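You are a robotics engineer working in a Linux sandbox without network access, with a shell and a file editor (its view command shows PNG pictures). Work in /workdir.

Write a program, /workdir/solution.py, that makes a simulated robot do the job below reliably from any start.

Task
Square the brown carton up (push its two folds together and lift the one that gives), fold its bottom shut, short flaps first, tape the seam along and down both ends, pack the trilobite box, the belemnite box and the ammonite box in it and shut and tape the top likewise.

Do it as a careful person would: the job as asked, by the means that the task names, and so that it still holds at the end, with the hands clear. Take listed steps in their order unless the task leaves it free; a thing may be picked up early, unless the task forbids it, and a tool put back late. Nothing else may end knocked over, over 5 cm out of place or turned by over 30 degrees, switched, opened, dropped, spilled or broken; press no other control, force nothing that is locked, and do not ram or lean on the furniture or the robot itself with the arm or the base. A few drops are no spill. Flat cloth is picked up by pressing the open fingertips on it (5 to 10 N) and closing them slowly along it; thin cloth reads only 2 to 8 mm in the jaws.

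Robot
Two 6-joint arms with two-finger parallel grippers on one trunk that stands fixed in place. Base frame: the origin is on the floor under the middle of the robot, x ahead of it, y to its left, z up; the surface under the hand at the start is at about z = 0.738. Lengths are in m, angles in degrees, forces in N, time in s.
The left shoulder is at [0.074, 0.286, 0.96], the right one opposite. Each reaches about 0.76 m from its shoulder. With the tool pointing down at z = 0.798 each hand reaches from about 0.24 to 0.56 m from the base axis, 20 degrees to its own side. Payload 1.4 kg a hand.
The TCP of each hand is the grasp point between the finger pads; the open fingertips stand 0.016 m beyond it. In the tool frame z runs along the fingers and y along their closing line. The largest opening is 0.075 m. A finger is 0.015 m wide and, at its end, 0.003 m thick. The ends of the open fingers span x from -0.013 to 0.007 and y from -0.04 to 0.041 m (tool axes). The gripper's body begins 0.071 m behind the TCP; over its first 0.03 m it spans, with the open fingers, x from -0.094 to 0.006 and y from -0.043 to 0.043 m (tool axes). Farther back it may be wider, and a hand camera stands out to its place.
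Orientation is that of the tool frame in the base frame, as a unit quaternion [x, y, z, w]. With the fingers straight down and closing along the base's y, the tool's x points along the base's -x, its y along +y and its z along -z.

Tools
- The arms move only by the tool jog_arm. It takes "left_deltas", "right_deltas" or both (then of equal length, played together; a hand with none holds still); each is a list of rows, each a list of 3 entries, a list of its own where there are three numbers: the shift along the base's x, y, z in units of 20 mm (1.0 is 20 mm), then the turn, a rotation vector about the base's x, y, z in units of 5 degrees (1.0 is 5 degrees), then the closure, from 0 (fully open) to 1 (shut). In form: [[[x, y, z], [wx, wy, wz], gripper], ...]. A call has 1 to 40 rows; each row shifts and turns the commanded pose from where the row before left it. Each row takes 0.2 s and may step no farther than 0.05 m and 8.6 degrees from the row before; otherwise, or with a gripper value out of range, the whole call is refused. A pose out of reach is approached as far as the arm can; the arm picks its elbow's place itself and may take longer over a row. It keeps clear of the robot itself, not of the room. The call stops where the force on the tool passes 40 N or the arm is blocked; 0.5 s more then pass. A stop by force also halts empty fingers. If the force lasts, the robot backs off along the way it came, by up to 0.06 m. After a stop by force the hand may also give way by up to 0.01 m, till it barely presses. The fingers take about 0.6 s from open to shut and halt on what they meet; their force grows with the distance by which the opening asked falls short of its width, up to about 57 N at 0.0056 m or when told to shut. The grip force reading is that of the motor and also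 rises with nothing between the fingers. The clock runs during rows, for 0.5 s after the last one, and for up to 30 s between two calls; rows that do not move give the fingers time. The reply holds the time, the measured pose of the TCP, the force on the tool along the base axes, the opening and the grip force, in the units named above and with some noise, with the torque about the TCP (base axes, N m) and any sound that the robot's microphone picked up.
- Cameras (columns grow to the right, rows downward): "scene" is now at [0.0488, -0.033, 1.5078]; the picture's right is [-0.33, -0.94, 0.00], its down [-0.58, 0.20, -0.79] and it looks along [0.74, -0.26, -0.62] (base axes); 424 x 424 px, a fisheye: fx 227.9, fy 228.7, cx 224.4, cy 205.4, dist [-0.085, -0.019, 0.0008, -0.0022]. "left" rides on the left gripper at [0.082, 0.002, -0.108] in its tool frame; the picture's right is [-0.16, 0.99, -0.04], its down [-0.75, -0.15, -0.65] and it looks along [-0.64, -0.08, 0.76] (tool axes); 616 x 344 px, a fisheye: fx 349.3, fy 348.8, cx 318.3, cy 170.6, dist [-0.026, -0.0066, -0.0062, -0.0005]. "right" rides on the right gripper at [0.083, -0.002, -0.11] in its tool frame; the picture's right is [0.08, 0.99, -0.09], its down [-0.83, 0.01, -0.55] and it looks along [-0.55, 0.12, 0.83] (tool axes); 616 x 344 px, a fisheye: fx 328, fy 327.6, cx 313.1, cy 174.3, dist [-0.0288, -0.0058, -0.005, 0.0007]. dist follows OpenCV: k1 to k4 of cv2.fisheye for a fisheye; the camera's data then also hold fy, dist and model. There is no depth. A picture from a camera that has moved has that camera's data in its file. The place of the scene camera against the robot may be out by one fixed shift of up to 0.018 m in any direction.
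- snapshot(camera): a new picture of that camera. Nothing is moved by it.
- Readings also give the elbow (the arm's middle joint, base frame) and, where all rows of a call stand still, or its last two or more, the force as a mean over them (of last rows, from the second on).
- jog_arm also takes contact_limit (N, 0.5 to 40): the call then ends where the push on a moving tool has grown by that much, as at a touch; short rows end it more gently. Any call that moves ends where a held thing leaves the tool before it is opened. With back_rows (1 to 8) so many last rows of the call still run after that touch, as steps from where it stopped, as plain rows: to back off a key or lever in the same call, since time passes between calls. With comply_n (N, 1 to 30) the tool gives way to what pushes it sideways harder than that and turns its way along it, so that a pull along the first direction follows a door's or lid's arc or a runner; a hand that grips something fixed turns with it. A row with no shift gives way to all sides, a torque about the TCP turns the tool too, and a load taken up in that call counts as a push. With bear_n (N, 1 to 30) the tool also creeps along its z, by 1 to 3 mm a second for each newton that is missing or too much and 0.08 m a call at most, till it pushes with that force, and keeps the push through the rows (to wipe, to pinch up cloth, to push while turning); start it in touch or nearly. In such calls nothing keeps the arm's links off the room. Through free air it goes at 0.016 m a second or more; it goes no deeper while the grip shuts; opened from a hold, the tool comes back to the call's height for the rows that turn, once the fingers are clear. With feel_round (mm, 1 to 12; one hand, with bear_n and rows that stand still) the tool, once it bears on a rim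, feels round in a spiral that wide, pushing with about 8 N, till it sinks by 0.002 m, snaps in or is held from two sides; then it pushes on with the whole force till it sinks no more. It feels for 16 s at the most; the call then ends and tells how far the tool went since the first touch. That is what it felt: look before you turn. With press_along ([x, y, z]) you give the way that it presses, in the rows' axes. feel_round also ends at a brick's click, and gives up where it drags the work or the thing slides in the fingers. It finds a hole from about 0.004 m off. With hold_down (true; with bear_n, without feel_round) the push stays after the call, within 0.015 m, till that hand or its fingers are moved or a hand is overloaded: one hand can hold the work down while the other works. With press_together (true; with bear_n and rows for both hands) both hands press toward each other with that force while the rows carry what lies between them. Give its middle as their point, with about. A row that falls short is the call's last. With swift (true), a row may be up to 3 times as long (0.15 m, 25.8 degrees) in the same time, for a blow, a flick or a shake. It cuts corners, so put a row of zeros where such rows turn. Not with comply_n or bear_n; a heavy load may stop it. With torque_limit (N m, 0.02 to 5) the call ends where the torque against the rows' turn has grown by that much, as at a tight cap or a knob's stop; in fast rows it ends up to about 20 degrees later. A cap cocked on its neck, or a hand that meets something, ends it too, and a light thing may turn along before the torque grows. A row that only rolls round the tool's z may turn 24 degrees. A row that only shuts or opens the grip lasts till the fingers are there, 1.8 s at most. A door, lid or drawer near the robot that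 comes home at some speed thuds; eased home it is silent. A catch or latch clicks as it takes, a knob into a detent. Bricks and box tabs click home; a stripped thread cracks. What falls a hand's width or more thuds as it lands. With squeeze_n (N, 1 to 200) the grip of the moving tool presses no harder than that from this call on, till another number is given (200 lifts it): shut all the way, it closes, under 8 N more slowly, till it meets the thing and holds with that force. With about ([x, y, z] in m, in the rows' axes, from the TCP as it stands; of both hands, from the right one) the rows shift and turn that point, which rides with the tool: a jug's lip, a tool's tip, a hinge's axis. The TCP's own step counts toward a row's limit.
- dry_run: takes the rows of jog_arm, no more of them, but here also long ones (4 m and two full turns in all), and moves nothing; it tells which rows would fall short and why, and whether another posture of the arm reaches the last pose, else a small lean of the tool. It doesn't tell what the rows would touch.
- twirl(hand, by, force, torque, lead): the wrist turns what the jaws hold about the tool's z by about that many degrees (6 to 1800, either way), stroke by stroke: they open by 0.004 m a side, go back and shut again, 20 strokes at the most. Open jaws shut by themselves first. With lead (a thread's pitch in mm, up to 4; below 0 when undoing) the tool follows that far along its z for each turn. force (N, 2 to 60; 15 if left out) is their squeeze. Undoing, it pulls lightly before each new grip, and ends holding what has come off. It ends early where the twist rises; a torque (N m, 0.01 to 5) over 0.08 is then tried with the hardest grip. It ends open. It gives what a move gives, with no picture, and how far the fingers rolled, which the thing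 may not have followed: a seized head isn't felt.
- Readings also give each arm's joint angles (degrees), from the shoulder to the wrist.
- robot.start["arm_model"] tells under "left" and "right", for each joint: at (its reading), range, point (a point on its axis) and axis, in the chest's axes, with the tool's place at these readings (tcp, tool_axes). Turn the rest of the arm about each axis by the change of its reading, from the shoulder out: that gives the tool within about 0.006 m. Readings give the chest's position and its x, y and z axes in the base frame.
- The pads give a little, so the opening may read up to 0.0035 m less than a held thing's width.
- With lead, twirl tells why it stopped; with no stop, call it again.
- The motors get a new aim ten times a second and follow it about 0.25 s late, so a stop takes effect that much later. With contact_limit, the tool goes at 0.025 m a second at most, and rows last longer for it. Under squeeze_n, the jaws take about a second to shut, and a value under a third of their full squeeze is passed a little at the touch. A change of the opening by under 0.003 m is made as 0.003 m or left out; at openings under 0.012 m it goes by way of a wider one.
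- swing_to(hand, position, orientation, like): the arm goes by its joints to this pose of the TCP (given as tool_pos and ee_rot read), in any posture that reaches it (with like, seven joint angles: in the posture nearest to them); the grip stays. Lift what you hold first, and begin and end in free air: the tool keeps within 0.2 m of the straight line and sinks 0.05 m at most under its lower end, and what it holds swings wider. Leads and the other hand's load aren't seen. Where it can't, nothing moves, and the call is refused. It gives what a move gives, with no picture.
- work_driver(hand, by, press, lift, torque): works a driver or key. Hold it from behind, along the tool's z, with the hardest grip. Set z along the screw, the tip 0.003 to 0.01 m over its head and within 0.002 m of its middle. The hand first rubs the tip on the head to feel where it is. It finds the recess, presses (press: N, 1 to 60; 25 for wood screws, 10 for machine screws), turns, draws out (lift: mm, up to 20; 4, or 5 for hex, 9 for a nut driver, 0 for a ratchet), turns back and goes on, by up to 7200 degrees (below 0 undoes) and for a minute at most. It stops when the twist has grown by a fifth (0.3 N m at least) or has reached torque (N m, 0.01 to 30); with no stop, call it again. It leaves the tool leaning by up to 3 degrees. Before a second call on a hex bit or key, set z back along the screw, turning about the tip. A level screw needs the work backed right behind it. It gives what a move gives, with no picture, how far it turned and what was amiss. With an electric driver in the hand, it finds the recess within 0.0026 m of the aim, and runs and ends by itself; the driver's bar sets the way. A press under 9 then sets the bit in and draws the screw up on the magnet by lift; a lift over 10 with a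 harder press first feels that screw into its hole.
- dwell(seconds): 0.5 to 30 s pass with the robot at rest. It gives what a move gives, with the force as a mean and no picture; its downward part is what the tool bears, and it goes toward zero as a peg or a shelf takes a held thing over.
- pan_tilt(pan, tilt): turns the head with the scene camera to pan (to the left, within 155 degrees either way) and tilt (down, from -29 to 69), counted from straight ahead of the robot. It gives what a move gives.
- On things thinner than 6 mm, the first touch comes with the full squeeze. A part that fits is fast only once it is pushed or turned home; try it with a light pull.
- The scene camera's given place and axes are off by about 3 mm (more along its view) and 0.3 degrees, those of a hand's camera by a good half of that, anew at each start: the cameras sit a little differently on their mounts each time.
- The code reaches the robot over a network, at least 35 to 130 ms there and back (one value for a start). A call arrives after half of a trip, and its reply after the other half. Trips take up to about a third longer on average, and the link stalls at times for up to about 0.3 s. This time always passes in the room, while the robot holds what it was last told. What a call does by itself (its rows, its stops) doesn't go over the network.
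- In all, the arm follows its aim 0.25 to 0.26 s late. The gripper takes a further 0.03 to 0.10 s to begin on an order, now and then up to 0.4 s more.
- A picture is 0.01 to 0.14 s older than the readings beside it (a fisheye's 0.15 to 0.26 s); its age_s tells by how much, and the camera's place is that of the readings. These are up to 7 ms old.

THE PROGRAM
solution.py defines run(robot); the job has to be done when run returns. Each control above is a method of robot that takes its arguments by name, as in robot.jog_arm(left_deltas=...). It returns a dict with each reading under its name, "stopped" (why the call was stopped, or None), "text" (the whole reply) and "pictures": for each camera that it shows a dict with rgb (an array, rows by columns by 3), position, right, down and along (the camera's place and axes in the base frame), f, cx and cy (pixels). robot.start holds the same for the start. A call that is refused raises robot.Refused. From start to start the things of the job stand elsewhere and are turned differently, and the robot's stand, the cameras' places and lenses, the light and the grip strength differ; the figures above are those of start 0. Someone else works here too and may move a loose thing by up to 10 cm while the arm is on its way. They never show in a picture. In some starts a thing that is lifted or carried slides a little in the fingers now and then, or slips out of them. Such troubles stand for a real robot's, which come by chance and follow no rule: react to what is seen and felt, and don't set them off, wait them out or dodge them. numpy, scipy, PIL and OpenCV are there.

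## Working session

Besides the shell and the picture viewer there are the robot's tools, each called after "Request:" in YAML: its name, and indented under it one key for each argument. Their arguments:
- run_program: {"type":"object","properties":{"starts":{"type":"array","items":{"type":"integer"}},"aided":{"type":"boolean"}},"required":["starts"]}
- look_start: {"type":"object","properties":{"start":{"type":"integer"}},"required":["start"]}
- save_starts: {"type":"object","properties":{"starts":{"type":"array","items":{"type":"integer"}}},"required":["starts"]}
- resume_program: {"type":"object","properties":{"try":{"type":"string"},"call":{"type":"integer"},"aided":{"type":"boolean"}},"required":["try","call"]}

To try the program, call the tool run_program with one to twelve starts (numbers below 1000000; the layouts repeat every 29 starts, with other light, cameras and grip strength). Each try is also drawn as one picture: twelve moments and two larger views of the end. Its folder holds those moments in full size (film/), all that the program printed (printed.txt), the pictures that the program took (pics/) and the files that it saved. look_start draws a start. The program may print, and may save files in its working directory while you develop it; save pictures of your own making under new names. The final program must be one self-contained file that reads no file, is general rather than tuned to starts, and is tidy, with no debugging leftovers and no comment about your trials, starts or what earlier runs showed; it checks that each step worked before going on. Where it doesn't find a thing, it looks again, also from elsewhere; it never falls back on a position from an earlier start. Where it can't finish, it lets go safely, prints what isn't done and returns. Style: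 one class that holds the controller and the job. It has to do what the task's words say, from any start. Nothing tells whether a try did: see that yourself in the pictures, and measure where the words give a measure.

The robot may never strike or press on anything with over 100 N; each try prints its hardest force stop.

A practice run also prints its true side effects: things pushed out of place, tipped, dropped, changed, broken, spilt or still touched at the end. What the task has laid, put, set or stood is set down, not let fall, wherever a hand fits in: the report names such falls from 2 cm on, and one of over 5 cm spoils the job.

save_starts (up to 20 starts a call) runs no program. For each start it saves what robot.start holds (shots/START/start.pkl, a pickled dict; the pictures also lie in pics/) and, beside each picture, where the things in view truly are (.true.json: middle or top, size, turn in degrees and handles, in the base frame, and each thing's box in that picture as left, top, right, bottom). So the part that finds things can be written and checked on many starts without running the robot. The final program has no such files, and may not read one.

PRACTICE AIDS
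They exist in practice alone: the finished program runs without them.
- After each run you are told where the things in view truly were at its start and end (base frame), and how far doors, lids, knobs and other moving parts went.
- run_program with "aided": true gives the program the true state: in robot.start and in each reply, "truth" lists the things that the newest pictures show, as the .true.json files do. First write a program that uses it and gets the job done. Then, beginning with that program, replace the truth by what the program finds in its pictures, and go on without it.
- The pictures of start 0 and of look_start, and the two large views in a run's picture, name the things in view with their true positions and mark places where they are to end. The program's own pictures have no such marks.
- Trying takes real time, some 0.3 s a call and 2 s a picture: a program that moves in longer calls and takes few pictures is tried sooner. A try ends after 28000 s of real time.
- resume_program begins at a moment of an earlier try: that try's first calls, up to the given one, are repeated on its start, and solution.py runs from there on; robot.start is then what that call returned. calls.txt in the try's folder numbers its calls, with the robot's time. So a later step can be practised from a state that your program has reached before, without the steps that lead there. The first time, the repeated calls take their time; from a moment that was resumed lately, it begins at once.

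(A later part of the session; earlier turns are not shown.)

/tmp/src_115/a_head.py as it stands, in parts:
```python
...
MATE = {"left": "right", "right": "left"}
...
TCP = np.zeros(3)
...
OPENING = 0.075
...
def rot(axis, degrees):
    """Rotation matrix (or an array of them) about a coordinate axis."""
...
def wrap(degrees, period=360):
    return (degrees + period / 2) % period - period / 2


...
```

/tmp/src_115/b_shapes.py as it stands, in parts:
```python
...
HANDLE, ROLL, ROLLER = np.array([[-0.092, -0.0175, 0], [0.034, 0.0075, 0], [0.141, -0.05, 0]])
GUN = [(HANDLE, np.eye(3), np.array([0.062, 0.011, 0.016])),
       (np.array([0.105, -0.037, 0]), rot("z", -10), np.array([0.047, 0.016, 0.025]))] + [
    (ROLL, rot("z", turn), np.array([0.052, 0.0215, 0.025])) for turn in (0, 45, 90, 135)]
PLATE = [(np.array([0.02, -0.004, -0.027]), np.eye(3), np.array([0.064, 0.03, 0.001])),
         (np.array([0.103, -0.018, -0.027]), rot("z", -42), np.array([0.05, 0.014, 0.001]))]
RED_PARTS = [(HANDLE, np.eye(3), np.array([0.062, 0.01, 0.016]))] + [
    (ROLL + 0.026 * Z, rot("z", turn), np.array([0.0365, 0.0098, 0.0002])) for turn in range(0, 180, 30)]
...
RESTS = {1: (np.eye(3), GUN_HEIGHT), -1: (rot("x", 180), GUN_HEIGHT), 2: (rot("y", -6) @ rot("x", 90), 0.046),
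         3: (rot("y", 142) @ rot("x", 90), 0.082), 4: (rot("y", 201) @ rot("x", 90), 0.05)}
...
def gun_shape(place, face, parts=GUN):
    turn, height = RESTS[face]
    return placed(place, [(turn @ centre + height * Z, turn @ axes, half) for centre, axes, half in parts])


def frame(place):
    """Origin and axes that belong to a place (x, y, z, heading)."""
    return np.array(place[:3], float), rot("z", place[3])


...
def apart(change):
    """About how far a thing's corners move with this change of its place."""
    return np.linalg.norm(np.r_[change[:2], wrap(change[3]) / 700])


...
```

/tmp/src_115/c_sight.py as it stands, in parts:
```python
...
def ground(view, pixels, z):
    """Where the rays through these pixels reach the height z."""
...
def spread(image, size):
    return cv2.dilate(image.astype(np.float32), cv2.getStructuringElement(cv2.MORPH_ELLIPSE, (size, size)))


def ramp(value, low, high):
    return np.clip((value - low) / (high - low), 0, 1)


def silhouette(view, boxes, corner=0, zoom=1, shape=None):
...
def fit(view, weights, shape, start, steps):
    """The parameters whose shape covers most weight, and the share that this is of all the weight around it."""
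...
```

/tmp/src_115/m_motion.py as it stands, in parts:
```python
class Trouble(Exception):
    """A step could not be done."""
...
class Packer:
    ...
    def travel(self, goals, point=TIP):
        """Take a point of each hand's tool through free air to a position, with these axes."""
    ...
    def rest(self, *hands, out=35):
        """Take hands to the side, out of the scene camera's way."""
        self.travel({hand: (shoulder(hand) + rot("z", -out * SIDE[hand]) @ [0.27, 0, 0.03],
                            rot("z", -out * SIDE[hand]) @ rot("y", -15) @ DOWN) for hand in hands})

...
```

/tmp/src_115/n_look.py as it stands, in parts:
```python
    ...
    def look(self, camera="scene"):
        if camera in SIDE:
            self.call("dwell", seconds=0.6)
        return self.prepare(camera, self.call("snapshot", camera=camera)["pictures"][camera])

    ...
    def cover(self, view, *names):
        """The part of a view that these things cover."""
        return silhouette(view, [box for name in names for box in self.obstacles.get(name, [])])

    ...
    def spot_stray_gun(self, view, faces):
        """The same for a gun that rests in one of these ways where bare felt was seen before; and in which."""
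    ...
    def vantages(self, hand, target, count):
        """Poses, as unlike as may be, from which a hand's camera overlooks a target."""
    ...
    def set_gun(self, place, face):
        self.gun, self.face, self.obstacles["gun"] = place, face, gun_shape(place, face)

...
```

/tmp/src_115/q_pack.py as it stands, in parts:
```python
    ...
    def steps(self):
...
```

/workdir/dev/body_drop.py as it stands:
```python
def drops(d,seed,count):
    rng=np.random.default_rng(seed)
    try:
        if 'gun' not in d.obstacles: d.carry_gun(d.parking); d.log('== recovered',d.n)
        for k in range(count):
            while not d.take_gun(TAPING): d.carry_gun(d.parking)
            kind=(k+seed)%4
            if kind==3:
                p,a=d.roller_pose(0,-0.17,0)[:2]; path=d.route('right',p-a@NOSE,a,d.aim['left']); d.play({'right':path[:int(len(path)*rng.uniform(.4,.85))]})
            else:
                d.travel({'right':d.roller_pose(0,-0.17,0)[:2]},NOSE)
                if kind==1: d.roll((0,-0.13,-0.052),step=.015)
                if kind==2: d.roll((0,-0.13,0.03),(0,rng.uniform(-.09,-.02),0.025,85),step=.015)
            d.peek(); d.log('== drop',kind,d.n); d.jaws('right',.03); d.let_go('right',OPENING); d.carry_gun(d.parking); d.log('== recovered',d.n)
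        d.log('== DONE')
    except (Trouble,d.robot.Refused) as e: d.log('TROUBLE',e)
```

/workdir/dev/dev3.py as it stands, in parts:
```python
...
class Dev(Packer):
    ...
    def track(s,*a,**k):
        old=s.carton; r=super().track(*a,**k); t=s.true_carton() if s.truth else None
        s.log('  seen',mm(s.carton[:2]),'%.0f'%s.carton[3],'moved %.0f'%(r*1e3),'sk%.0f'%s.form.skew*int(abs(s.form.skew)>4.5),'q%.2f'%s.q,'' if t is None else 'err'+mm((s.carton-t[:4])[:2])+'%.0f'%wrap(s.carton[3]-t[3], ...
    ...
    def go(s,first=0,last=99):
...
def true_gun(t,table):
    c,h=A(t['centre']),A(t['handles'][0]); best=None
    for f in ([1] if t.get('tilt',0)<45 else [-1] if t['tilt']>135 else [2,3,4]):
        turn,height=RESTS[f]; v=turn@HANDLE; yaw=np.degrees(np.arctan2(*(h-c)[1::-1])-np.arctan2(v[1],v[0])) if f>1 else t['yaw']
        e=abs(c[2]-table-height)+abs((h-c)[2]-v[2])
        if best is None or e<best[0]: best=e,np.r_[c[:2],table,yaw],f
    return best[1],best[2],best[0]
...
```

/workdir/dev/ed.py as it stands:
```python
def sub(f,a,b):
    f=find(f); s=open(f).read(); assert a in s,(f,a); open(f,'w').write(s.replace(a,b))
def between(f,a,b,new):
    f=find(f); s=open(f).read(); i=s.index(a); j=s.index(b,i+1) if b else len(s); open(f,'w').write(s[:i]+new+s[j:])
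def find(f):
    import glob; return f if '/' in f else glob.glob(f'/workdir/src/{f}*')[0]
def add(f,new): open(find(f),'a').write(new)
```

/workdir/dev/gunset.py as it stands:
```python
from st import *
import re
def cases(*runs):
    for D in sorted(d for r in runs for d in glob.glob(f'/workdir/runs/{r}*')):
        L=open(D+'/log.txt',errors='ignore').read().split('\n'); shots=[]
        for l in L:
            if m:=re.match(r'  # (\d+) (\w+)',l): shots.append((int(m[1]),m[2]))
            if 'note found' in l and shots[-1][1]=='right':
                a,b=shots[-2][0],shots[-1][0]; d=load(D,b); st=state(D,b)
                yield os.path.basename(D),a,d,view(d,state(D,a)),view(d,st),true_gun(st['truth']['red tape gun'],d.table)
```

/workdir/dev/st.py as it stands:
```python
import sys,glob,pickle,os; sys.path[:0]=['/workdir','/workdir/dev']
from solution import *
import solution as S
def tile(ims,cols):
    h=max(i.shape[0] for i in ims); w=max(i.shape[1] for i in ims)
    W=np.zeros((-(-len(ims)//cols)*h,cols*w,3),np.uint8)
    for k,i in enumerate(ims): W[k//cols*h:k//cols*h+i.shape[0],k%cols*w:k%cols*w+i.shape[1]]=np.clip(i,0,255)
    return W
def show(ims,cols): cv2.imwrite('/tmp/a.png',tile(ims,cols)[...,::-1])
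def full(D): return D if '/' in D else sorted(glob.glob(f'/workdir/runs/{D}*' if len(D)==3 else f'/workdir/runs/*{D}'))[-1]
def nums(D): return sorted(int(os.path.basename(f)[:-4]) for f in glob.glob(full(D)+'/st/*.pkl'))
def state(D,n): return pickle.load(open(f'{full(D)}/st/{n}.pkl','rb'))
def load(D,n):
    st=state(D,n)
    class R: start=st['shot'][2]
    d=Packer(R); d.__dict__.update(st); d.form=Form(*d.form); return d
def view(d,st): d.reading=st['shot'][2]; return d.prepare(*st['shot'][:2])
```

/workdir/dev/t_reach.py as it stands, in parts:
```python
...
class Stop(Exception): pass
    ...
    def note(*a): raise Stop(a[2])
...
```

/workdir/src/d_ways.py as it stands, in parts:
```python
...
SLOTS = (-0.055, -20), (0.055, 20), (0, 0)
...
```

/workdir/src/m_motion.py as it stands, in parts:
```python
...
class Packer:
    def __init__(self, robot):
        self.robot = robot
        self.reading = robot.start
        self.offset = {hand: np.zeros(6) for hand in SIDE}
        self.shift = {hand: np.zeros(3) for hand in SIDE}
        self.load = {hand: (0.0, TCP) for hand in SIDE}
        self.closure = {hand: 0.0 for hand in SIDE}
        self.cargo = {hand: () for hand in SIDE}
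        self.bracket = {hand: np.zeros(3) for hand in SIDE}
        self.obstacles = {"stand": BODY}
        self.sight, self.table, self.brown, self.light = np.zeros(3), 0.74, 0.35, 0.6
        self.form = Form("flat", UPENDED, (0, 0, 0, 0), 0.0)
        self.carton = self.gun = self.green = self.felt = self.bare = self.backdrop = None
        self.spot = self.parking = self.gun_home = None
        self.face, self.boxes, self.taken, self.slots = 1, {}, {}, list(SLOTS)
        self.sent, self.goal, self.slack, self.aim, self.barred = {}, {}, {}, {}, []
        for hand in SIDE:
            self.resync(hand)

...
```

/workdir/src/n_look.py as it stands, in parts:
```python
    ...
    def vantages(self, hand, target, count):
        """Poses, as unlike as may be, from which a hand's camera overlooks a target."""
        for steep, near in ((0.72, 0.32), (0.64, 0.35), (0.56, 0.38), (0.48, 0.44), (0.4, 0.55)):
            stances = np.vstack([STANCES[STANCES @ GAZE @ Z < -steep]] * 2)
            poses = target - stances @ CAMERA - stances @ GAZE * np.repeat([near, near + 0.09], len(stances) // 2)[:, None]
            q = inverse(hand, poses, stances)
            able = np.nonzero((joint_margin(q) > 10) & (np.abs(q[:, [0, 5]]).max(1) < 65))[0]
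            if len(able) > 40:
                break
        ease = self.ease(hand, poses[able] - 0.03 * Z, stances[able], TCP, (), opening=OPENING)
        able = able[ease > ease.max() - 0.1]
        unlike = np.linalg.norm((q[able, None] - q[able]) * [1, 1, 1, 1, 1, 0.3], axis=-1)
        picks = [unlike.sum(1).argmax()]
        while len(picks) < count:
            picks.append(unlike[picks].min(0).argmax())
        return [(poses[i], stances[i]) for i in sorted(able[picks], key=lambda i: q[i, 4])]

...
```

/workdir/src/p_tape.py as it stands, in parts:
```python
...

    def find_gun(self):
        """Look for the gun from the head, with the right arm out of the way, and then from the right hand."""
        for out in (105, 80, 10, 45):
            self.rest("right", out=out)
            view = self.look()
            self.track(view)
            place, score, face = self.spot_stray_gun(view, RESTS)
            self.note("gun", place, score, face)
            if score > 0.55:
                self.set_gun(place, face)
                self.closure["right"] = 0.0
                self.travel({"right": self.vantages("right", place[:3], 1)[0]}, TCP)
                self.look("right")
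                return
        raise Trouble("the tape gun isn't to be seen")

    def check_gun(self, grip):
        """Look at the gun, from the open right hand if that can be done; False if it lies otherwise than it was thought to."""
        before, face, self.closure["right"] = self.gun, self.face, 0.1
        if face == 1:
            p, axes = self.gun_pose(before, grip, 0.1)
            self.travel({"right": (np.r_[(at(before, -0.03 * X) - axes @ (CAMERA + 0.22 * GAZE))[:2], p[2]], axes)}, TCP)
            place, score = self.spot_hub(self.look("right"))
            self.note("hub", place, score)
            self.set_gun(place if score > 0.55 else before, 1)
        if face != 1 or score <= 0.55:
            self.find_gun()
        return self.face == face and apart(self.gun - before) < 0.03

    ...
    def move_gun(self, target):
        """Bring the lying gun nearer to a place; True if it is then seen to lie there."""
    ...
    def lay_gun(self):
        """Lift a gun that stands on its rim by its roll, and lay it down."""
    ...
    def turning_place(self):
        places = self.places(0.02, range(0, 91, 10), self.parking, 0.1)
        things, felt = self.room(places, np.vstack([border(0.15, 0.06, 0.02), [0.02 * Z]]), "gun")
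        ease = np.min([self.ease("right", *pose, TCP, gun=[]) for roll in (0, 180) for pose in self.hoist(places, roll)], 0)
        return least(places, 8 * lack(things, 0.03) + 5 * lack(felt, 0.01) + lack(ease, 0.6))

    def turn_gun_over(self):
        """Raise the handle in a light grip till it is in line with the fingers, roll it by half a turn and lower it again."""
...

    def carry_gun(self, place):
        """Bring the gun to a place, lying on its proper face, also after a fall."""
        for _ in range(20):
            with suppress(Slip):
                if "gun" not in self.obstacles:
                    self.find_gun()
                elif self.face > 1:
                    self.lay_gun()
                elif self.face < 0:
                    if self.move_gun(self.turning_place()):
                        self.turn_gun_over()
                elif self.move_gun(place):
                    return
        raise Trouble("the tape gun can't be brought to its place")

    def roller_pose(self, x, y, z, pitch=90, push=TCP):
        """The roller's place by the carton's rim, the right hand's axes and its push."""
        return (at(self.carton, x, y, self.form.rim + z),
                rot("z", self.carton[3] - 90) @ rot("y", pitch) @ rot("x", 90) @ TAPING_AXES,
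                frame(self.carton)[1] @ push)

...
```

View /tmp/a.png

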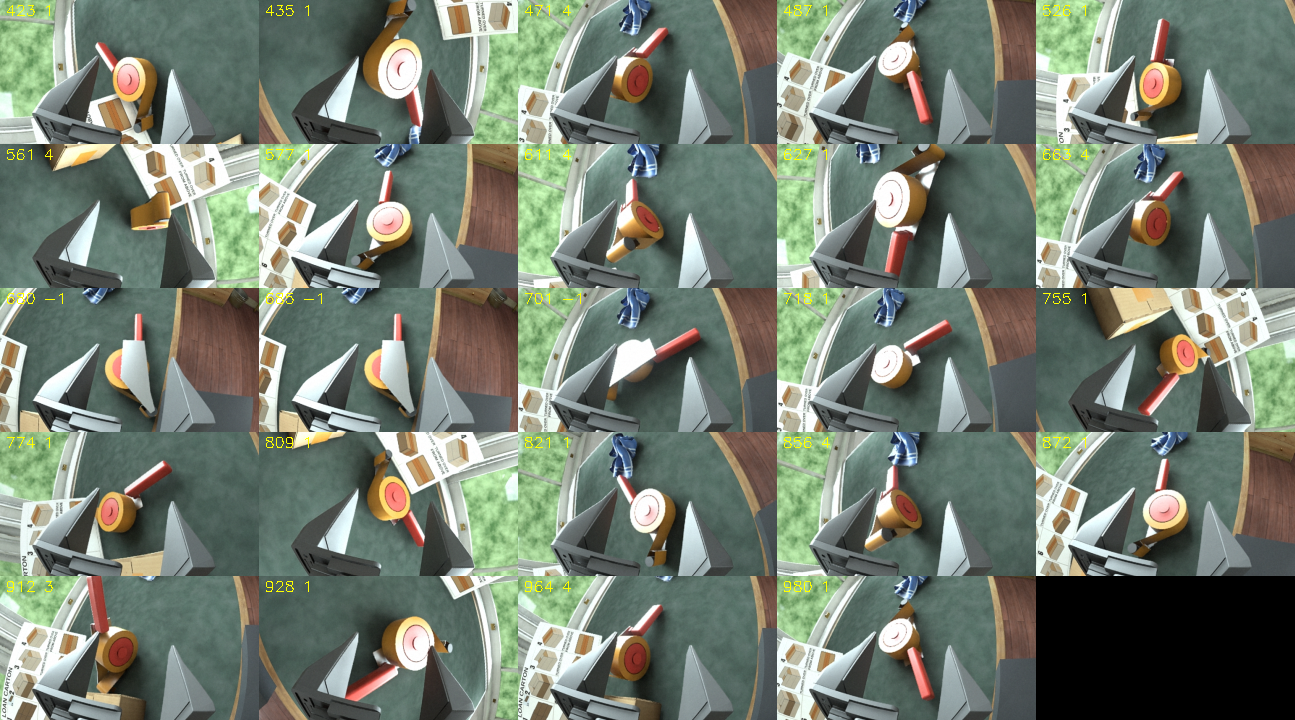

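```bash
cd /workdir && cat > /tmp/e.py <<'E'
from ed import *
between('n_','    def spot_stray_gun','    def spot_hub','''    def spot_stray_gun(self, view):
        """Guesses of score, place and rest for a gun that is where bare felt was seen before; none if it isn't to be seen."""
        others = self.cover(view, "carton", *self.boxes)
        free = self.bare * view["clear"] * (1 - spread(others, 9))
        thing = np.max([view["card"], view["red"], view["glare"], ramp(view["tint"][..., 0], 0.2, 0.6) * (1 - view["felt"])], 0)
        weights = np.minimum(2 * thing - 1, free) * view["clear"]
        middle = ground(view, cv2.minMaxLoc(cv2.GaussianBlur((view["card"] + thing) * free, (0, 0), 8))[3], self.table + 0.04)
        guesses = []
        for face, (turn, _) in RESTS.items():
            for way in range(0, 360, 45):
                place, score = fit(view, weights, lambda p: gun_shape(p, face, GUN + PLATE),
                                   np.r_[(middle - rot("z", way) @ turn @ ROLL)[:2], self.table, way], [0.016, 0.016, 0, 16])
                red = cv2.mean(view["red"] * free, silhouette(view, gun_shape(place, face, GUN[:1])))[0]
                guesses.append((score + red / 10, place, face))
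        score, place, face = max(guesses, key=lambda guess: guess[0])
        filled = cv2.mean(weights / 2 + view["card"] * free / 3, silhouette(view, gun_shape(place, face)))[0]
        self.note("gun", place, score / 2 + filled, face)
        return guesses if score / 2 + filled > 0.55 else []

''')
E
dev/py /tmp/e.py; dev/re; cat > /tmp/t.py <<'E'
from gunset import *
Packer.note=lambda *a:0
out=[]
for D,n,d,s,h,t in cases(119):
    out.append((D,n,d,s,h,t,d.spot_stray_gun(s)))
d=load('115_start500008',505); st=state('115_start500008',505); s=view(d,state('115_start500008',502)); h=view(d,st); d.obstacles.pop('gun')
out.append(('115',502,d,s,h,true_gun(st['truth']['red tape gun'],d.table),d.spot_stray_gun(s)))
for o in out: o[2].robot=None
pickle.dump(out,open('/tmp/g.pkl','wb'))
E
dev/py /tmp/t.py; cat > /tmp/t2.py <<'E'
from gunset import *
def terms(v,p,f):
    sil=silhouette(v,gun_shape(p,f)); hd=silhouette(v,gun_shape(p,f,GUN[:1]))
    return cv2.mean(v['felt']*v['clear'],sil)[0], cv2.mean(v['felt']*v['clear'],hd)[0], cv2.mean(v['red']*v['clear'],hd)[0]
for D,n,d,s,h,(p,f,e),G in pickle.load(open('/tmp/g.pkl','rb')):
    R=[]
    for sc,q,g in G:
        t=terms(h,q,g); ok=g==f and apart(np.r_[(q-p)[:3],wrap(q[3]-p[3])])<.035
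        R.append((sc-t[0]-t[1]/4+t[2]/4,ok,sc,*t,g))
    a=max([r for r in R if r[1]] or [(0,)*7]); b=max(r for r in R if not r[1])
    print(n,f,'margin scene %.2f both %.2f |'%(max([r[2] for r in R if r[1]] or [0])-max(r[2] for r in R if not r[1]),a[0]-b[0]),np.round(a[2:6],2),np.round(b[2:],2))
E
dev/py /tmp/t2.py
```

```text
423 1 margin scene 0.20 both 0.17 | [0.88 0.16 0.17 0.33] [ 0.6   0.08  0.16  0.45 -1.  ]
435 1 margin scene 0.16 both 0.21 | [0.86 0.14 0.03 0.38] [ 0.7   0.06  0.2   0.   -1.  ]
471 4 margin scene 0.12 both 0.28 | [0.94 0.02 0.11 0.58] [0.78 0.07 0.27 0.47 1.  ]
487 1 margin scene 0.18 both 0.46 | [0.96 0.03 0.02 0.9 ] [ 0.78  0.06  0.09  0.   -1.  ]
526 1 margin scene 0.04 both 0.05 | [0.79 0.12 0.17 0.58] [0.75 0.14 0.13 0.57 4.  ]
561 4 margin scene -0.01 both 0.01 | [0.54 0.   0.   0.  ] [0.55 0.02 0.   0.   3.  ]
577 1 margin scene 0.16 both 0.22 | [0.85 0.14 0.14 0.36] [0.63 0.15 0.1  0.35 4.  ]
611 4 margin scene 0.18 both 0.09 | [0.9  0.14 0.27 0.28] [0.62 0.02 0.   0.3  3.  ]
627 1 margin scene 0.05 both 0.06 | [0.96 0.11 0.08 0.61] [0.9  0.15 0.05 0.7  2.  ]
663 4 margin scene 0.09 both 0.36 | [0.94 0.01 0.06 0.61] [0.71 0.06 0.26 0.47 1.  ]
680 -1 margin scene 0.06 both 0.25 | [0.92 0.57 0.25 0.44] [0.58 0.4  0.13 0.   3.  ]
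685 -1 margin scene 0.08 both 0.25 | [0.92 0.58 0.27 0.47] [0.57 0.39 0.11 0.   3.  ]
701 -1 margin scene 0.04 both 0.03 | [0.9  0.13 0.16 0.71] [0.85 0.12 0.15 0.76 2.  ]
718 1 margin scene 0.09 both 0.15 | [0.86 0.02 0.05 0.71] [0.78 0.07 0.09 0.7  4.  ]
755 1 margin scene 0.08 both 0.16 | [0.81 0.03 0.04 0.72] [0.72 0.07 0.1  0.61 4.  ]
774 1 margin scene 0.09 both 0.10 | [0.81 0.05 0.14 0.57] [0.72 0.07 0.12 0.57 4.  ]
809 1 margin scene 0.05 both -0.00 | [0.7  0.13 0.11 0.38] [0.65 0.12 0.12 0.54 4.  ]
821 1 margin scene 0.18 both 0.26 | [0.86 0.14 0.12 0.36] [ 0.54  0.07  0.14  0.35 -1.  ]
856 4 margin scene 0.20 both 0.19 | [0.91 0.13 0.18 0.32] [0.66 0.07 0.12 0.29 3.  ]
872 1 margin scene 0.17 both 0.26 | [0.85 0.14 0.12 0.4 ] [ 0.69  0.11  0.24  0.   -1.  ]
912 3 margin scene 0.16 both 0.50 | [0.94 0.06 0.2  0.74] [0.56 0.05 0.   0.   3.  ]
928 1 margin scene 0.22 both 0.45 | [0.9  0.05 0.03 0.56] [0.63 0.19 0.16 0.5  2.  ]
964 4 margin scene 0.09 both 0.33 | [0.83 0.03 0.14 0.48] [0.62 0.05 0.02 0.   3.  ]
980 1 margin scene 0.16 both 0.41 | [0.95 0.04 0.04 0.87] [ 0.79  0.05  0.12  0.   -1.  ]
502 4 margin scene -0.00 both 0.38 | [0.87 0.02 0.03 0.88] [0.88 0.17 0.09 0.   3.  ]
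```

```bash
cd /workdir && cat > /tmp/t2.py <<'E'
from gunset import *
import time
M=[]
for D,n,d,s,h,(p,f,e),G in pickle.load(open('/tmp/g.pkl','rb')):
    R=[]; t0=time.time()
    free=h['clear']*(1-spread(d.cover(h,'carton','leaflet'),15))
    felt=h['felt']*(h['tint'].mean(-1)<.6)
    w=np.maximum(h['card'],h['red'])*free+h['glare']*(1-h['red'])*free/2-felt*h['clear']
    wr=(2*h['red']+h['glare']*(1-h['red'])-1)*h['clear']
    G=sorted(G,key=lambda g:-g[0]); U=[]
    for g in G:
        if not any(g[2]==u[2] and apart(g[1]-u[1])<.03 for u in U): U.append(g)
    for sc,q,g in U[:8]:
        ok=g==f and apart(np.r_[(q-p)[:3],wrap(q[3]-p[3])])<.035
        q2,s2=fit(h,w,lambda x:gun_shape(x,g),q,[.002,.002,0,1])
        parts=RED_PARTS if (h['position']-q[:3])@frame(q)[1]@RESTS[g][0][:,2]>0 else RED_PARTS[:1]
        R.append((ok,sc,w[silhouette(h,gun_shape(q,g))>0].sum(),w[silhouette(h,gun_shape(q2,g))>0].sum(),wr[silhouette(h,gun_shape(q2,g,parts))>0].sum(),apart(q2-q),g))
    R=np.array(R,float); R[:,2:5]/=R[:,3].max(); ok=R[:,0]>0
    m=lambda v:(v[ok].max() if ok.any() else -9)-v[~ok].max()
    M.append([m(R[:,1]),m(R[:,1]+R[:,2]),m(R[:,1]+R[:,3]),m(R[:,1]+R[:,3]-5*R[:,5]),m(R[:,1]+R[:,3]+R[:,4]-5*R[:,5])]); print(n,f,np.round(M[-1],2),'%.1fs'%(time.time()-t0))
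E
dev/py /tmp/t2.py; grep -n -A3 "^def apart" src/*.py
```

```text
423 1 [0.2  0.1  0.28 0.28 0.69] 0.8s
435 1 [0.16 0.03 0.12 0.09 0.44] 1.0s
471 4 [0.12 0.34 0.26 0.32 0.69] 0.8s
487 1 [0.18 0.33 0.38 0.37 0.73] 0.7s
526 1 [0.04 0.21 0.16 0.2  0.83] 0.9s
561 4 [-0.01  0.1  -0.03  0.01  1.33] 0.9s
577 1 [0.16 0.13 0.21 0.21 0.62] 0.7s
611 4 [0.18 0.26 0.25 0.28 0.77] 0.7s
627 1 [0.05 0.1  0.14 0.15 0.36] 0.8s
663 4 [0.09 0.43 0.3  0.41 0.79] 0.8s
680 -1 [ 0.06  0.01 -0.03  0.03  0.28] 0.9s
685 -1 [ 0.08  0.03 -0.09  0.03  0.23] 0.9s
701 -1 [0.04 0.09 0.08 0.08 0.1 ] 0.8s
718 1 [0.09 0.19 0.18 0.19 0.42] 0.7s
755 1 [0.08 0.17 0.23 0.23 0.88] 0.8s
774 1 [0.09 0.15 0.29 0.26 0.9 ] 0.8s
809 1 [0.05 0.15 0.14 0.18 0.81] 0.9s
821 1 [0.18 0.11 0.25 0.24 0.63] 0.8s
856 4 [0.2  0.28 0.25 0.3  0.82] 0.8s
872 1 [0.17 0.12 0.24 0.22 0.7 ] 0.8s
912 3 [0.16 0.54 0.45 0.5  0.97] 1.0s
928 1 [0.22 0.42 0.48 0.47 0.81] 0.8s
964 4 [0.09 0.34 0.32 0.4  0.8 ] 0.8s
980 1 [0.16 0.28 0.35 0.34 0.79] 0.7s
502 4 [-0.    0.51  0.4   0.52  0.76] 1.2s
src/b_shapes.py:144:def apart(change):
src/b_shapes.py-145-    """About how far a thing's corners move with this change of its place."""
src/b_shapes.py-146-    return np.linalg.norm(np.r_[change[:2], wrap(change[3]) / 700])
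src/b_shapes.py-147-
```

```bash
cd /workdir && cat > /tmp/t2.py <<'E'
from gunset import *
def redness(v,q,g):
    wr=(2*v['red']+v['glare']*(1-v['red'])-1)*v['clear']; ray=v['position']-q[:3]
    parts=RED_PARTS if ray@frame(q)[1]@RESTS[g][0][:,2]>0 else RED_PARTS[:1]
    q2=fit(v,wr,lambda x:gun_shape(x,g,parts),q,[.001,.001,0,.5])[0]
    return wr[silhouette(v,gun_shape(q2,g,parts))>0].sum()*(ray@ray)/v['focus'][0]**2/.02-5*apart(q2-q)
for D,n,d,s,h,(p,f,e),G in pickle.load(open('/tmp/g.pkl','rb')):
    G=sorted(G,key=lambda g:-g[0])[:14]
    R=np.array([(g==f and apart(q-p)<.035,sc,redness(s,q,g),redness(h,q,g)) for sc,q,g in G],float); ok=R[:,0]>0
    m=lambda v:(v[ok].max() if ok.any() else -9)-v[~ok].max()
    print(n,f,np.round([m(R[:,1]),m(R[:,1]+R[:,2]),m(R[:,1]+R[:,3]),m(R[:,1]+R[:,2]/2+R[:,3])],2),np.argmax(ok))
E
dev/py /tmp/t2.py
```

```text
423 1 [0.2  0.26 0.39 0.4 ] 0
435 1 [0.16 0.24 0.31 0.32] 0
471 4 [0.12 0.33 0.46 0.57] 0
487 1 [0.18 0.4  0.44 0.48] 0
526 1 [0.04 0.12 0.28 0.31] 0
561 4 [-0.01  0.11  0.24  0.3 ] 2
577 1 [0.16 0.23 0.4  0.4 ] 0
611 4 [0.18 0.36 0.43 0.48] 0
627 1 [0.05 0.17 0.17 0.23] 0
663 4 [0.09 0.27 0.49 0.58] 0
680 -1 [0.06 0.12 0.24 0.25] 0
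685 -1 [0.08 0.15 0.25 0.26] 0
701 -1 [0.04 0.06 0.06 0.07] 0
718 1 [0.09 0.24 0.25 0.32] 0
755 1 [0.08 0.25 0.33 0.42] 0
774 1 [0.09 0.24 0.31 0.39] 0
809 1 [0.05 0.07 0.2  0.21] 0
821 1 [0.18 0.3  0.37 0.38] 0
856 4 [0.2  0.4  0.45 0.51] 0
872 1 [0.17 0.25 0.46 0.46] 0
912 3 [0.16 0.41 0.7  0.79] 0
928 1 [0.22 0.3  0.38 0.4 ] 0
964 4 [0.09 0.25 0.43 0.49] 0
980 1 [0.16 0.4  0.44 0.48] 0
502 4 [-0.    0.21  0.46  0.57] 3
```

```bash
cd /workdir && cat > /tmp/e.py <<'E'
from ed import *
between('n_','    def spot_stray_gun','    def spot_hub','''    def spot_stray_gun(self, view):
        """Guesses of score, place and rest for a gun that is where bare felt was seen before; none if it isn't to be seen."""
        others = self.cover(view, "carton", *self.boxes)
        free = self.bare * view["clear"] * (1 - spread(others, 9))
        thing = np.max([view["card"], view["red"], view["glare"], ramp(view["tint"][..., 0], 0.2, 0.6) * (1 - view["felt"])], 0)
        weights = np.minimum(2 * thing - 1, free) * view["clear"]
        middle = ground(view, cv2.minMaxLoc(cv2.GaussianBlur((view["card"] + thing) * free, (0, 0), 8))[3], self.table + 0.04)
        guesses = []
        for face, (turn, _) in RESTS.items():
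            for way in range(0, 360, 45):
                place, score = fit(view, weights, lambda p: gun_shape(p, face, GUN + PLATE),
                                   np.r_[(middle - rot("z", way) @ turn @ ROLL)[:2], self.table, way], [0.016, 0.016, 0, 16])
                guesses.append((score, place, face))
        guesses.sort(key=lambda guess: -guess[0])
        score, place, face = guesses[0]
        filled = cv2.mean(weights / 2 + view["card"] * free / 3, silhouette(view, gun_shape(place, face)))[0]
        self.note("gun", place, score / 2 + filled, face)
        return self.weigh_guns(view, guesses[:16], free) if score / 2 + filled > 0.52 else []

    def weigh_guns(self, view, guesses, free=1):
        """These guesses, the best first, with scores that also count how well the gun's red parts fit a view."""
        weights, weighed = np.minimum(2 * view["red"] + view["glare"] * (1 - view["red"]) - 1, free) * view["clear"], []
        for score, place, face in guesses:
            ray = view["position"] - place[:3]
            shows_hub = ray @ frame(place)[1] @ RESTS[face][0] @ Z > 0
            shape = partial(gun_shape, face=face, parts=RED_PARTS if shows_hub else RED_PARTS[:1])
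            best = fit(view, weights, shape, place, [0.001, 0.001, 0, 0.5])[0]
            area = weights[silhouette(view, shape(best)) > 0].sum() * (ray @ ray) / view["focus"][0] ** 2
            weighed.append((score + 50 * area - 5 * apart(best - place), place, face))
        return sorted(weighed, key=lambda guess: -guess[0])

''')
between('p_','    def find_gun','    def check_gun','''    def find_gun(self):
        """Look for the gun from the head, with the right arm out of the way; in doubt of how it rests, also from that hand."""
        for out in (105, 80, 10, 45):
            self.rest("right", out=out)
            view = self.look()
            self.track(view)
            guesses = self.spot_stray_gun(view)
            if guesses:
                break
        else:
            raise Trouble("the tape gun isn't to be seen")
        self.set_gun(*guesses[0][1:])
        if any(face != self.face or apart(place - self.gun) > 0.03 for score, place, face in guesses if score > guesses[0][0] - 0.2):
            self.closure["right"] = 0.0
            self.travel({"right": self.vantages("right", self.gun[:3], 1)[0]}, TCP)
            self.set_gun(*self.weigh_guns(self.look("right"), guesses)[0][1:])

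''')
sub('n_','stances[able], TCP, (), opening=OPENING)','stances[able], TCP, (), opening=OPENING, other=self.aim[MATE[hand]])')
E
dev/py /tmp/e.py; dev/re; grep -n "vantages(" src/*.py; cat > /tmp/t2.py <<'E'
from gunset import *
Packer.note=lambda *a:0
def margin(G,p,f):
    ok=[g==f and apart(q-p)<.035 for _,q,g in G]
    return round(max([g[0] for g,o in zip(G,ok) if o]+[-9])-max([g[0] for g,o in zip(G,ok) if not o]+[-5]),2)
print([float(margin(d.spot_stray_gun(s),p,f)) for D,n,d,s,h,(p,f,e),G in pickle.load(open('/tmp/g.pkl','rb'))])
for D,n,*_ in pickle.load(open('/tmp/gunset.pkl','rb')):
    d=load(D,n); st=state(D,n); p,f,e=true_gun(st['truth']['red tape gun'],d.table); print(D[:3],n,f,margin(d.spot_stray_gun(view(d,st)),p,f),end=' | ')
E
time dev/py /tmp/t2.py
```

```text
src/n_look.py:175:    def vantages(self, hand, target, count):
src/n_look.py:259:                for pose in self.vantages(hand, place[:3], 4 + more):
src/p_tape.py:222:            self.travel({"right": self.vantages("right", self.gun[:3], 1)[0]}, TCP)
[0.27, 0.24, 0.3, 0.36, 0.12, 0.1, 0.22, 0.33, 0.17, 0.26, 0.11, 0.13, 0.06, 0.23, 0.21, 0.22, 0.07, 0.29, 0.38, 0.25, 0.42, 0.3, 0.24, 0.32, 0.23]
100 387 -1 0.15 | 101 35 1 -4 | 107 516 1 0.3 | 107 177 4 0.2 | 107 182 -1 0.03 | 107 197 -1 0.02 | 107 211 1 0.25 | 109 179 4 0.22 | 109 184 -1 0.04 | 109 199 -1 0.04 | 109 212 1 0.21 | 110 184 -1 0.21 | 115 423 1 0.27 | 115 434 1 0.24 | 115 445 1 0.11 | 115 453 1 0.21 | 115 487 3 0.43 | 115 495 4 0.22 | 
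real	2m15.569s
user	2m15.387s
sys	0m0.476s
```

```bash
cd /workdir && cat > /tmp/e.py <<'E'
from ed import *
between('p_','    def carry_gun','    def roller_pose','''    def carry_gun(self, place):
        """Bring the gun to a place, lying on its proper face, also after a fall. A sighting that led nowhere is doubted."""
        for _ in range(20):
            sighting = self.gun, self.face
            with suppress(Slip):
                if "gun" not in self.obstacles:
                    self.find_gun()
                elif self.face > 1:
                    self.lay_gun()
                elif self.face < 0:
                    if self.move_gun(self.turning_place()):
                        self.turn_gun_over()
                elif self.move_gun(place):
                    return self.doubted.clear()
                self.doubted.append(sighting)
        raise Trouble("the tape gun can't be brought to its place")

''')
sub('p_','''                if "gun" not in self.obstacles:
                    self.find_gun()
                elif self.face > 1:
''','''                if self.face > 1:
''')
sub('p_','''            sighting = self.gun, self.face
''','''            if "gun" not in self.obstacles:
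                self.find_gun()
            sighting = self.gun, self.face
''')
sub('n_','''        return self.weigh_guns(view, guesses[:16], free) if''','''        guesses = [(score - 0.2 * sum(face == rest and apart(place - seen) < 0.03 for seen, rest in self.doubted), place, face)
                   for score, place, face in guesses[:20]]
        return self.weigh_guns(view, guesses, free) if''')
sub('m_','self.face, self.boxes, self.taken, self.slots = 1, {}, {}, list(SLOTS)','self.face, self.doubted, self.boxes, self.taken, self.slots = 1, [], {}, {}, list(SLOTS)')
E
dev/py /tmp/e.py
sed -i 's/grep -v "let_go/grep -v "put_down<lay\\|pick_up e.* w5[345] \\|jaws<drag.* w[67][0-9] \\|let_go/' dev/gl; sed -i 's/s\/note \/\//s\/note \/\/; s\/(plan_laying \\(\\[[^]]*\\]) \\[[^]]*\\] \\[[^]]*\\]\/\\1\/; s\/; the commanded.*\/\//' dev/gl
(cat dev/body_drop.py; cat <<E
def run(robot):
    d=Dev(robot); d.go(0,4) if 0 else [f() for _,f in d.steps()[:5]]
    drops(d,int(robot.start['left_tool_pos'][0]*1e4),8)
E
) | dev/mk2.sh; sed -n '/def steps/,$p' src/q_pack.py
```

```text
    def steps(self):
        def shutting(side):
            return [(f"folding the {side}", self.fold_flaps), (f"taping the {side} from one end", self.tape_first_end),
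                    (f"taping the {side} from the other end", partial(self.tape_end, 90))]

        return [("finding the things", self.survey), ("making room", self.make_room), ("squaring the carton up", self.square_up),
                ("turning its bottom up", self.stand_up), *shutting("bottom"),
                ("tipping the carton over", self.lay_down), ("standing it upright", self.stand_up),
                *[(f"packing the {name} box", partial(self.pack, name)) for name in SPECIMENS],
                *shutting("top"), ("putting the tape gun back", lambda: self.carry_gun(self.gun_home))]

    def withdraw(self):
        """Put back what is held, let go of the carton and take the hands away."""
        for hand in SIDE:
            with suppress(Trouble, self.robot.Refused):
                self.nudge(hand, TCP)
                if hand in self.taken:
                    self.put_down(hand, *self.taken[hand][2])
                else:
                    self.jaws(hand, max(self.width(hand), 0.03))
                    self.nudge(hand, 0.02 * Z - 0.04 * self.aim[hand][1][:, 2])
                self.rest(hand)

    def work(self):
        """Do the steps in turn. After trouble, take the hands away, look again and take the step up anew."""
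        steps, troubles = self.steps(), []
        while steps and len(troubles) < 3:
            try:
                if troubles and self.spot is not None:
                    self.track()
                steps[0][1]()
                steps, troubles = steps[1:], []
            except (Trouble, self.robot.Refused) as trouble:
                troubles.append(trouble)
            if troubles or not steps:
                self.withdraw()
        if steps:
            print(f"Stopped: {troubles[0]}. Not done: {', '.join(name for name, _ in steps)}.")


def run(robot):
    Packer(robot).work()
```

Request:
run_program:
  starts: [2947,2951,2936]
  aided: true

```text
start 2947: the program ran to its end; ended at 292 s after 146 calls; force stops 0; side effects: loan back bottom is still touched; loan front bottom is still touched; picture: runs/120_start2947/film.png
truly, at the start (base frame, m): brown carton middle [0.45, 0.003, 0.751], turned 0.0 degrees; trilobite box middle [0.471, 0.222, 0.775], turned -5.0 degrees; brown carton inside top [0.451, -0.036, 0.823], turned 0.0 degrees; belemnite box middle [0.387, 0.216, 0.775], turned 88.0 degrees; ammonite box middle [0.561, 0.201, 0.775], turned 104.0 degrees; brown carton left bottom flap middle [0.421, -0.074, 0.758], turned to 0.0 degrees (shut 90.0, open 0.0); brown carton left wall middle [0.42, 0.003, 0.758], turned to 2.0 degrees (shut 90.0, open 0.0); brown carton front bottom flap middle [0.451, -0.078, 0.751], turned to 0.0 degrees (shut 90.0, open 0.0); brown carton left top flap middle [0.42, 0.081, 0.758], turned to 0.0 degrees (shut 90.0, open 0.0); loan board middle [0.473, 0.211, 0.755], turned -88.0 degrees; brown carton front top flap middle [0.45, 0.085, 0.751], turned to 0.0 degrees (shut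 90.0, open 0.0); brown carton back bottom flap middle [0.591, -0.077, 0.76], turned to 0.0 degrees (shut 90.0, open 0.0); brown carton back wall middle [0.59, 0.005, 0.76], turned to 178.0 degrees (shut 90.0, open 0.0); brown carton back top flap middle [0.59, 0.086, 0.76], turned to 0.0 degrees (shut 90.0, open 0.0)
truly, at the end (base frame, m): brown carton middle [0.385, -0.21, 0.866], turned -79.0 degrees; trilobite box middle [0.471, 0.222, 0.775], turned -5.0 degrees; brown carton inside top [0.455, -0.196, 0.906], turned -79.0 degrees; belemnite box middle [0.387, 0.216, 0.775], turned 88.0 degrees; ammonite box middle [0.561, 0.201, 0.775], turned 104.0 degrees; brown carton left bottom flap middle [0.442, -0.133, 0.908], turned to 90.0 degrees (shut 90.0, open 0.0); brown carton left wall middle [0.436, -0.098, 0.866], turned to 88.2 degrees (shut 90.0, open 0.0); brown carton front bottom flap middle [0.42, -0.203, 0.912], turned to 90.3 degrees (shut 90.0, open 0.0); brown carton back bottom flap middle [0.492, -0.193, 0.912], turned to 90.1 degrees (shut 90.0, open 0.0); red tape gun middle [0.532, -0.519, 0.779], turned 37.0 degrees; brown carton back wall middle [0.527, -0.186, 0.866], turned to 91.8 degrees (shut 90.0, open 0.0); brown carton left top flap middle [0.437, -0.098, 0.789], turned to -0.0 degrees (shut 90.0, open 0.0); brown carton front top flap middle [0.385, -0.21, 0.785], turned to 0.2 degrees (shut 90.0, open 0.0); brown carton back top flap middle [0.526, -0.186, 0.785], turned to 1.6 degrees (shut 90.0, open 0.0); brown carton right wall middle [0.475, -0.298, 0.866], turned to 88.2 degrees (shut 90.0, open 0.0); polishing cloth middle [0.622, -0.687, 0.777], its own corners [[0.606, -0.673, 0.751], [0.645, -0.779, 0.758], [0.645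, -0.628, 0.802], [0.642, -0.569, 0.751]], 19% lying open
truly, parts that move: brown carton left bottom flap turns from 90 (shut) to 0 (open) degrees: 0 at the start, 0 to 110.1 on the way, 90 at the end; brown carton left wall turns from 90 (shut) to 0 (open) degrees: 2 at the start, 2 to 135 on the way, 88.2 at the end; brown carton front bottom flap turns from 90 (shut) to 0 (open) degrees: 0 at the start, 0 to 90.3 on the way, 90.3 at the end; brown carton left top flap turns from 90 (shut) to 0 (open) degrees: 0 at the start, 0 to 0 on the way, -0 at the end; brown carton front top flap turns from 90 (shut) to 0 (open) degrees: 0 at the start, -3.6 to 2.5 on the way, 0.2 at the end; brown carton back bottom flap turns from 90 (shut) to 0 (open) degrees: 0 at the start, -3.5 to 90.4 on the way, 90.1 at the end; brown carton back wall turns from 90 (shut) to 0 (open) degrees: 178 at the start, 45 to 178 on the way, 91.8 at the end; brown carton back top flap turns from 90 (shut) to 0 (open) degrees: 0 at the start, -0.4 to 5.4 on the way, 1.6 at the end

start 2951: the program ran to its end; ended at 594 s after 285 calls; force stops 0; side effects: loan back bottom is still touched; loan front bottom is still touched; picture: runs/120_start2951/film.png
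truly, at the start (base frame, m): brown carton middle [0.497, -0.268, 0.749], turned -67.0 degrees; trilobite box middle [0.589, -0.002, 0.773], turned 7.0 degrees; brown carton inside top [0.461, -0.283, 0.821], turned -67.0 degrees; belemnite box middle [0.587, -0.079, 0.773], turned -4.0 degrees; ammonite box middle [0.586, 0.095, 0.773], turned 169.0 degrees; brown carton left bottom flap middle [0.414, -0.27, 0.756], turned to 0.0 degrees (shut 90.0, open 0.0); brown carton front bottom flap middle [0.423, -0.3, 0.749], turned to 0.0 degrees (shut 90.0, open 0.0); brown carton left wall middle [0.486, -0.24, 0.756], turned to 2.0 degrees (shut 90.0, open 0.0); brown carton back bottom flap middle [0.477, -0.428, 0.758], turned to 0.0 degrees (shut 90.0, open 0.0); brown carton left top flap middle [0.557, -0.21, 0.756], turned to 0.0 degrees (shut 90.0, open 0.0); brown carton front top flap middle [0.572, -0.236, 0.749], turned to 0.0 degrees (shut 90.0, open 0.0); brown carton back wall middle [0.552, -0.396, 0.758], turned to 178.0 degrees (shut 90.0, open 0.0); brown carton back top flap middle [0.627, -0.364, 0.758], turned to 0.0 degrees (shut 90.0, open 0.0)
truly, at the end (base frame, m): brown carton middle [0.394, -0.247, 0.864], turned -70.0 degrees; trilobite box middle [0.589, -0.002, 0.773], turned 7.0 degrees; brown carton inside top [0.462, -0.222, 0.904], turned -70.0 degrees; belemnite box middle [0.587, -0.079, 0.773], turned -4.0 degrees; brown carton left bottom flap middle [0.439, -0.16, 0.906], turned to 90.0 degrees (shut 90.0, open 0.0); brown carton back bottom flap middle [0.496, -0.21, 0.91], turned to 90.3 degrees (shut 90.0, open 0.0); brown carton front bottom flap middle [0.428, -0.235, 0.91], turned to 90.3 degrees (shut 90.0,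 open 0.0); brown carton left wall middle [0.427, -0.127, 0.864], turned to 89.6 degrees (shut 90.0, open 0.0); brown carton back wall middle [0.529, -0.198, 0.864], turned to 90.4 degrees (shut 90.0, open 0.0); brown carton left top flap middle [0.427, -0.127, 0.787], turned to 1.0 degrees (shut 90.0, open 0.0); brown carton back top flap middle [0.528, -0.198, 0.783], turned to 1.7 degrees (shut 90.0, open 0.0); brown carton front top flap middle [0.394, -0.247, 0.783], turned to -0.1 degrees (shut 90.0, open 0.0); loan board middle [0.593, 0.009, 0.754], turned -177.0 degrees; carton leaflet middle [0.828, -0.253, 0.88], turned -82.0 degrees
truly, parts that move: brown carton left bottom flap turns from 90 (shut) to 0 (open) degrees: 0 at the start, 0 to 110.9 on the way, 90 at the end; brown carton front bottom flap turns from 90 (shut) to 0 (open) degrees: 0 at the start, -0.1 to 90.3 on the way, 90.3 at the end; brown carton left wall turns from 90 (shut) to 0 (open) degrees: 2 at the start, 2 to 135 on the way, 89.6 at the end; brown carton back bottom flap turns from 90 (shut) to 0 (open) degrees: 0 at the start, -11.6 to 90.4 on the way, 90.3 at the end; brown carton left top flap turns from 90 (shut) to 0 (open) degrees: 0 at the start, 0 to 2.3 on the way, 1 at the end; brown carton front top flap turns from 90 (shut) to 0 (open) degrees: 0 at the start, -3.9 to 2.2 on the way, -0.1 at the end; brown carton back wall turns from 90 (shut) to 0 (open) degrees: 178 at the start, 45 to 178 on the way, 90.4 at the end; brown carton back top flap turns from 90 (shut) to 0 (open) degrees: 0 at the start, 0 to 6.5 on the way, 1.7 at the end

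start 2936: the program ran to its end; ended at 1226 s after 589 calls; force stops 0; side effects: loan back bottom is still touched; loan front bottom is still touched; picture: runs/120_start2936/film.png
truly, at the start (base frame, m): brown carton middle [0.446, -0.199, 0.737], turned -116.0 degrees; trilobite box middle [0.294, 0.064, 0.763], turned -103.0 degrees; brown carton inside top [0.41, -0.182, 0.809], turned -116.0 degrees; belemnite box middle [0.387, 0.063, 0.763], turned 100.0 degrees; ammonite box middle [0.455, 0.067, 0.763], turned 98.0 degrees; loan board middle [0.376, 0.062, 0.741], turned 94.0 degrees; brown carton back bottom flap middle [0.311, -0.29, 0.746], turned to 0.0 degrees (shut 90.0, open 0.0); brown carton front bottom flap middle [0.372, -0.164, 0.737], turned to 0.0 degrees (shut 90.0, open 0.0); brown carton back wall middle [0.384, -0.325, 0.746], turned to 178.0 degrees (shut 90.0, open 0.0); brown carton left bottom flap middle [0.389, -0.138, 0.743], turned to 0.0 degrees (shut 90.0, open 0.0); brown carton right bottom flap middle [0.301, -0.318, 0.739], turned to -0.0 degrees (shut 90.0, open 0.0); brown carton left wall middle [0.459, -0.172, 0.743], turned to 2.0 degrees (shut 90.0, open 0.0); brown carton back top flap middle [0.457, -0.361, 0.746], turned to 0.0 degrees (shut 90.0, open 0.0); brown carton front top flap middle [0.519, -0.235, 0.737], turned to 0.0 degrees (shut 90.0, open 0.0); brown carton left top flap middle [0.528, -0.206, 0.743], turned to 0.0 degrees (shut 90.0, open 0.0); carton leaflet middle [0.738, -0.342, 0.868], turned -95.0 degrees
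truly, at the end (base frame, m): brown carton middle [0.377, -0.186, 0.852], turned -80.0 degrees; trilobite box middle [0.294, 0.064, 0.763], turned -103.0 degrees; brown carton inside top [0.448, -0.174, 0.891], turned -80.0 degrees; belemnite box middle [0.387, 0.063, 0.763], turned 100.0 degrees; ammonite box middle [0.455, 0.067, 0.763], turned 98.0 degrees; brown carton left bottom flap middle [0.436, -0.112, 0.893], turned to 90.0 degrees (shut 90.0, open 0.0); brown carton back bottom flap middle [0.485, -0.174, 0.897], turned to 90.2 degrees (shut 90.0, open 0.0); brown carton front bottom flap middle [0.412, -0.18, 0.897], turned to 90.4 degrees (shut 90.0, open 0.0); brown carton left wall middle [0.431, -0.077, 0.852], turned to 87.2 degrees (shut 90.0, open 0.0); brown carton back wall middle [0.52, -0.168, 0.852], turned to 92.8 degrees (shut 90.0, open 0.0); brown carton right bottom flap middle [0.462, -0.242, 0.893], turned to 90.0 degrees (shut 90.0, open 0.0); brown carton left top flap middle [0.431, -0.077, 0.774], turned to 0.1 degrees (shut 90.0, open 0.0); red tape gun middle [0.409, -0.644, 0.764], turned 12.0 degrees; brown carton right wall middle [0.466, -0.277, 0.852], turned to 87.2 degrees (shut 90.0, open 0.0); brown carton back top flap middle [0.52, -0.168, 0.77], turned to 0.6 degrees (shut 90.0, open 0.0); brown carton front top flap middle [0.378, -0.186, 0.77], turned to 0.4 degrees (shut 90.0, open 0.0)
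truly, parts that move: brown carton back bottom flap turns from 90 (shut) to 0 (open) degrees: 0 at the start, -5.6 to 90.4 on the way, 90.2 at the end; brown carton front bottom flap turns from 90 (shut) to 0 (open) degrees: 0 at the start, -0.6 to 90.4 on the way, 90.4 at the end; brown carton back wall turns from 90 (shut) to 0 (open) degrees: 178 at the start, 45 to 178 on the way, 92.8 at the end; brown carton left bottom flap turns from 90 (shut) to 0 (open) degrees: 0 at the start, 0 to 109.1 on the way, 90 at the end; brown carton right bottom flap turns from 90 (shut) to 0 (open) degrees: -0 at the start, -0 to 113.6 on the way, 90 at the end; brown carton left wall turns from 90 (shut) to 0 (open) degrees: 2 at the start, 2 to 135 on the way, 87.2 at the end; brown carton back top flap turns from 90 (shut) to 0 (open) degrees: 0 at the start, 0 to 4.9 on the way, 0.6 at the end; brown carton front top flap turns from 90 (shut) to 0 (open) degrees: 0 at the start, -3 to 2.5 on the way, 0.4 at the end
```

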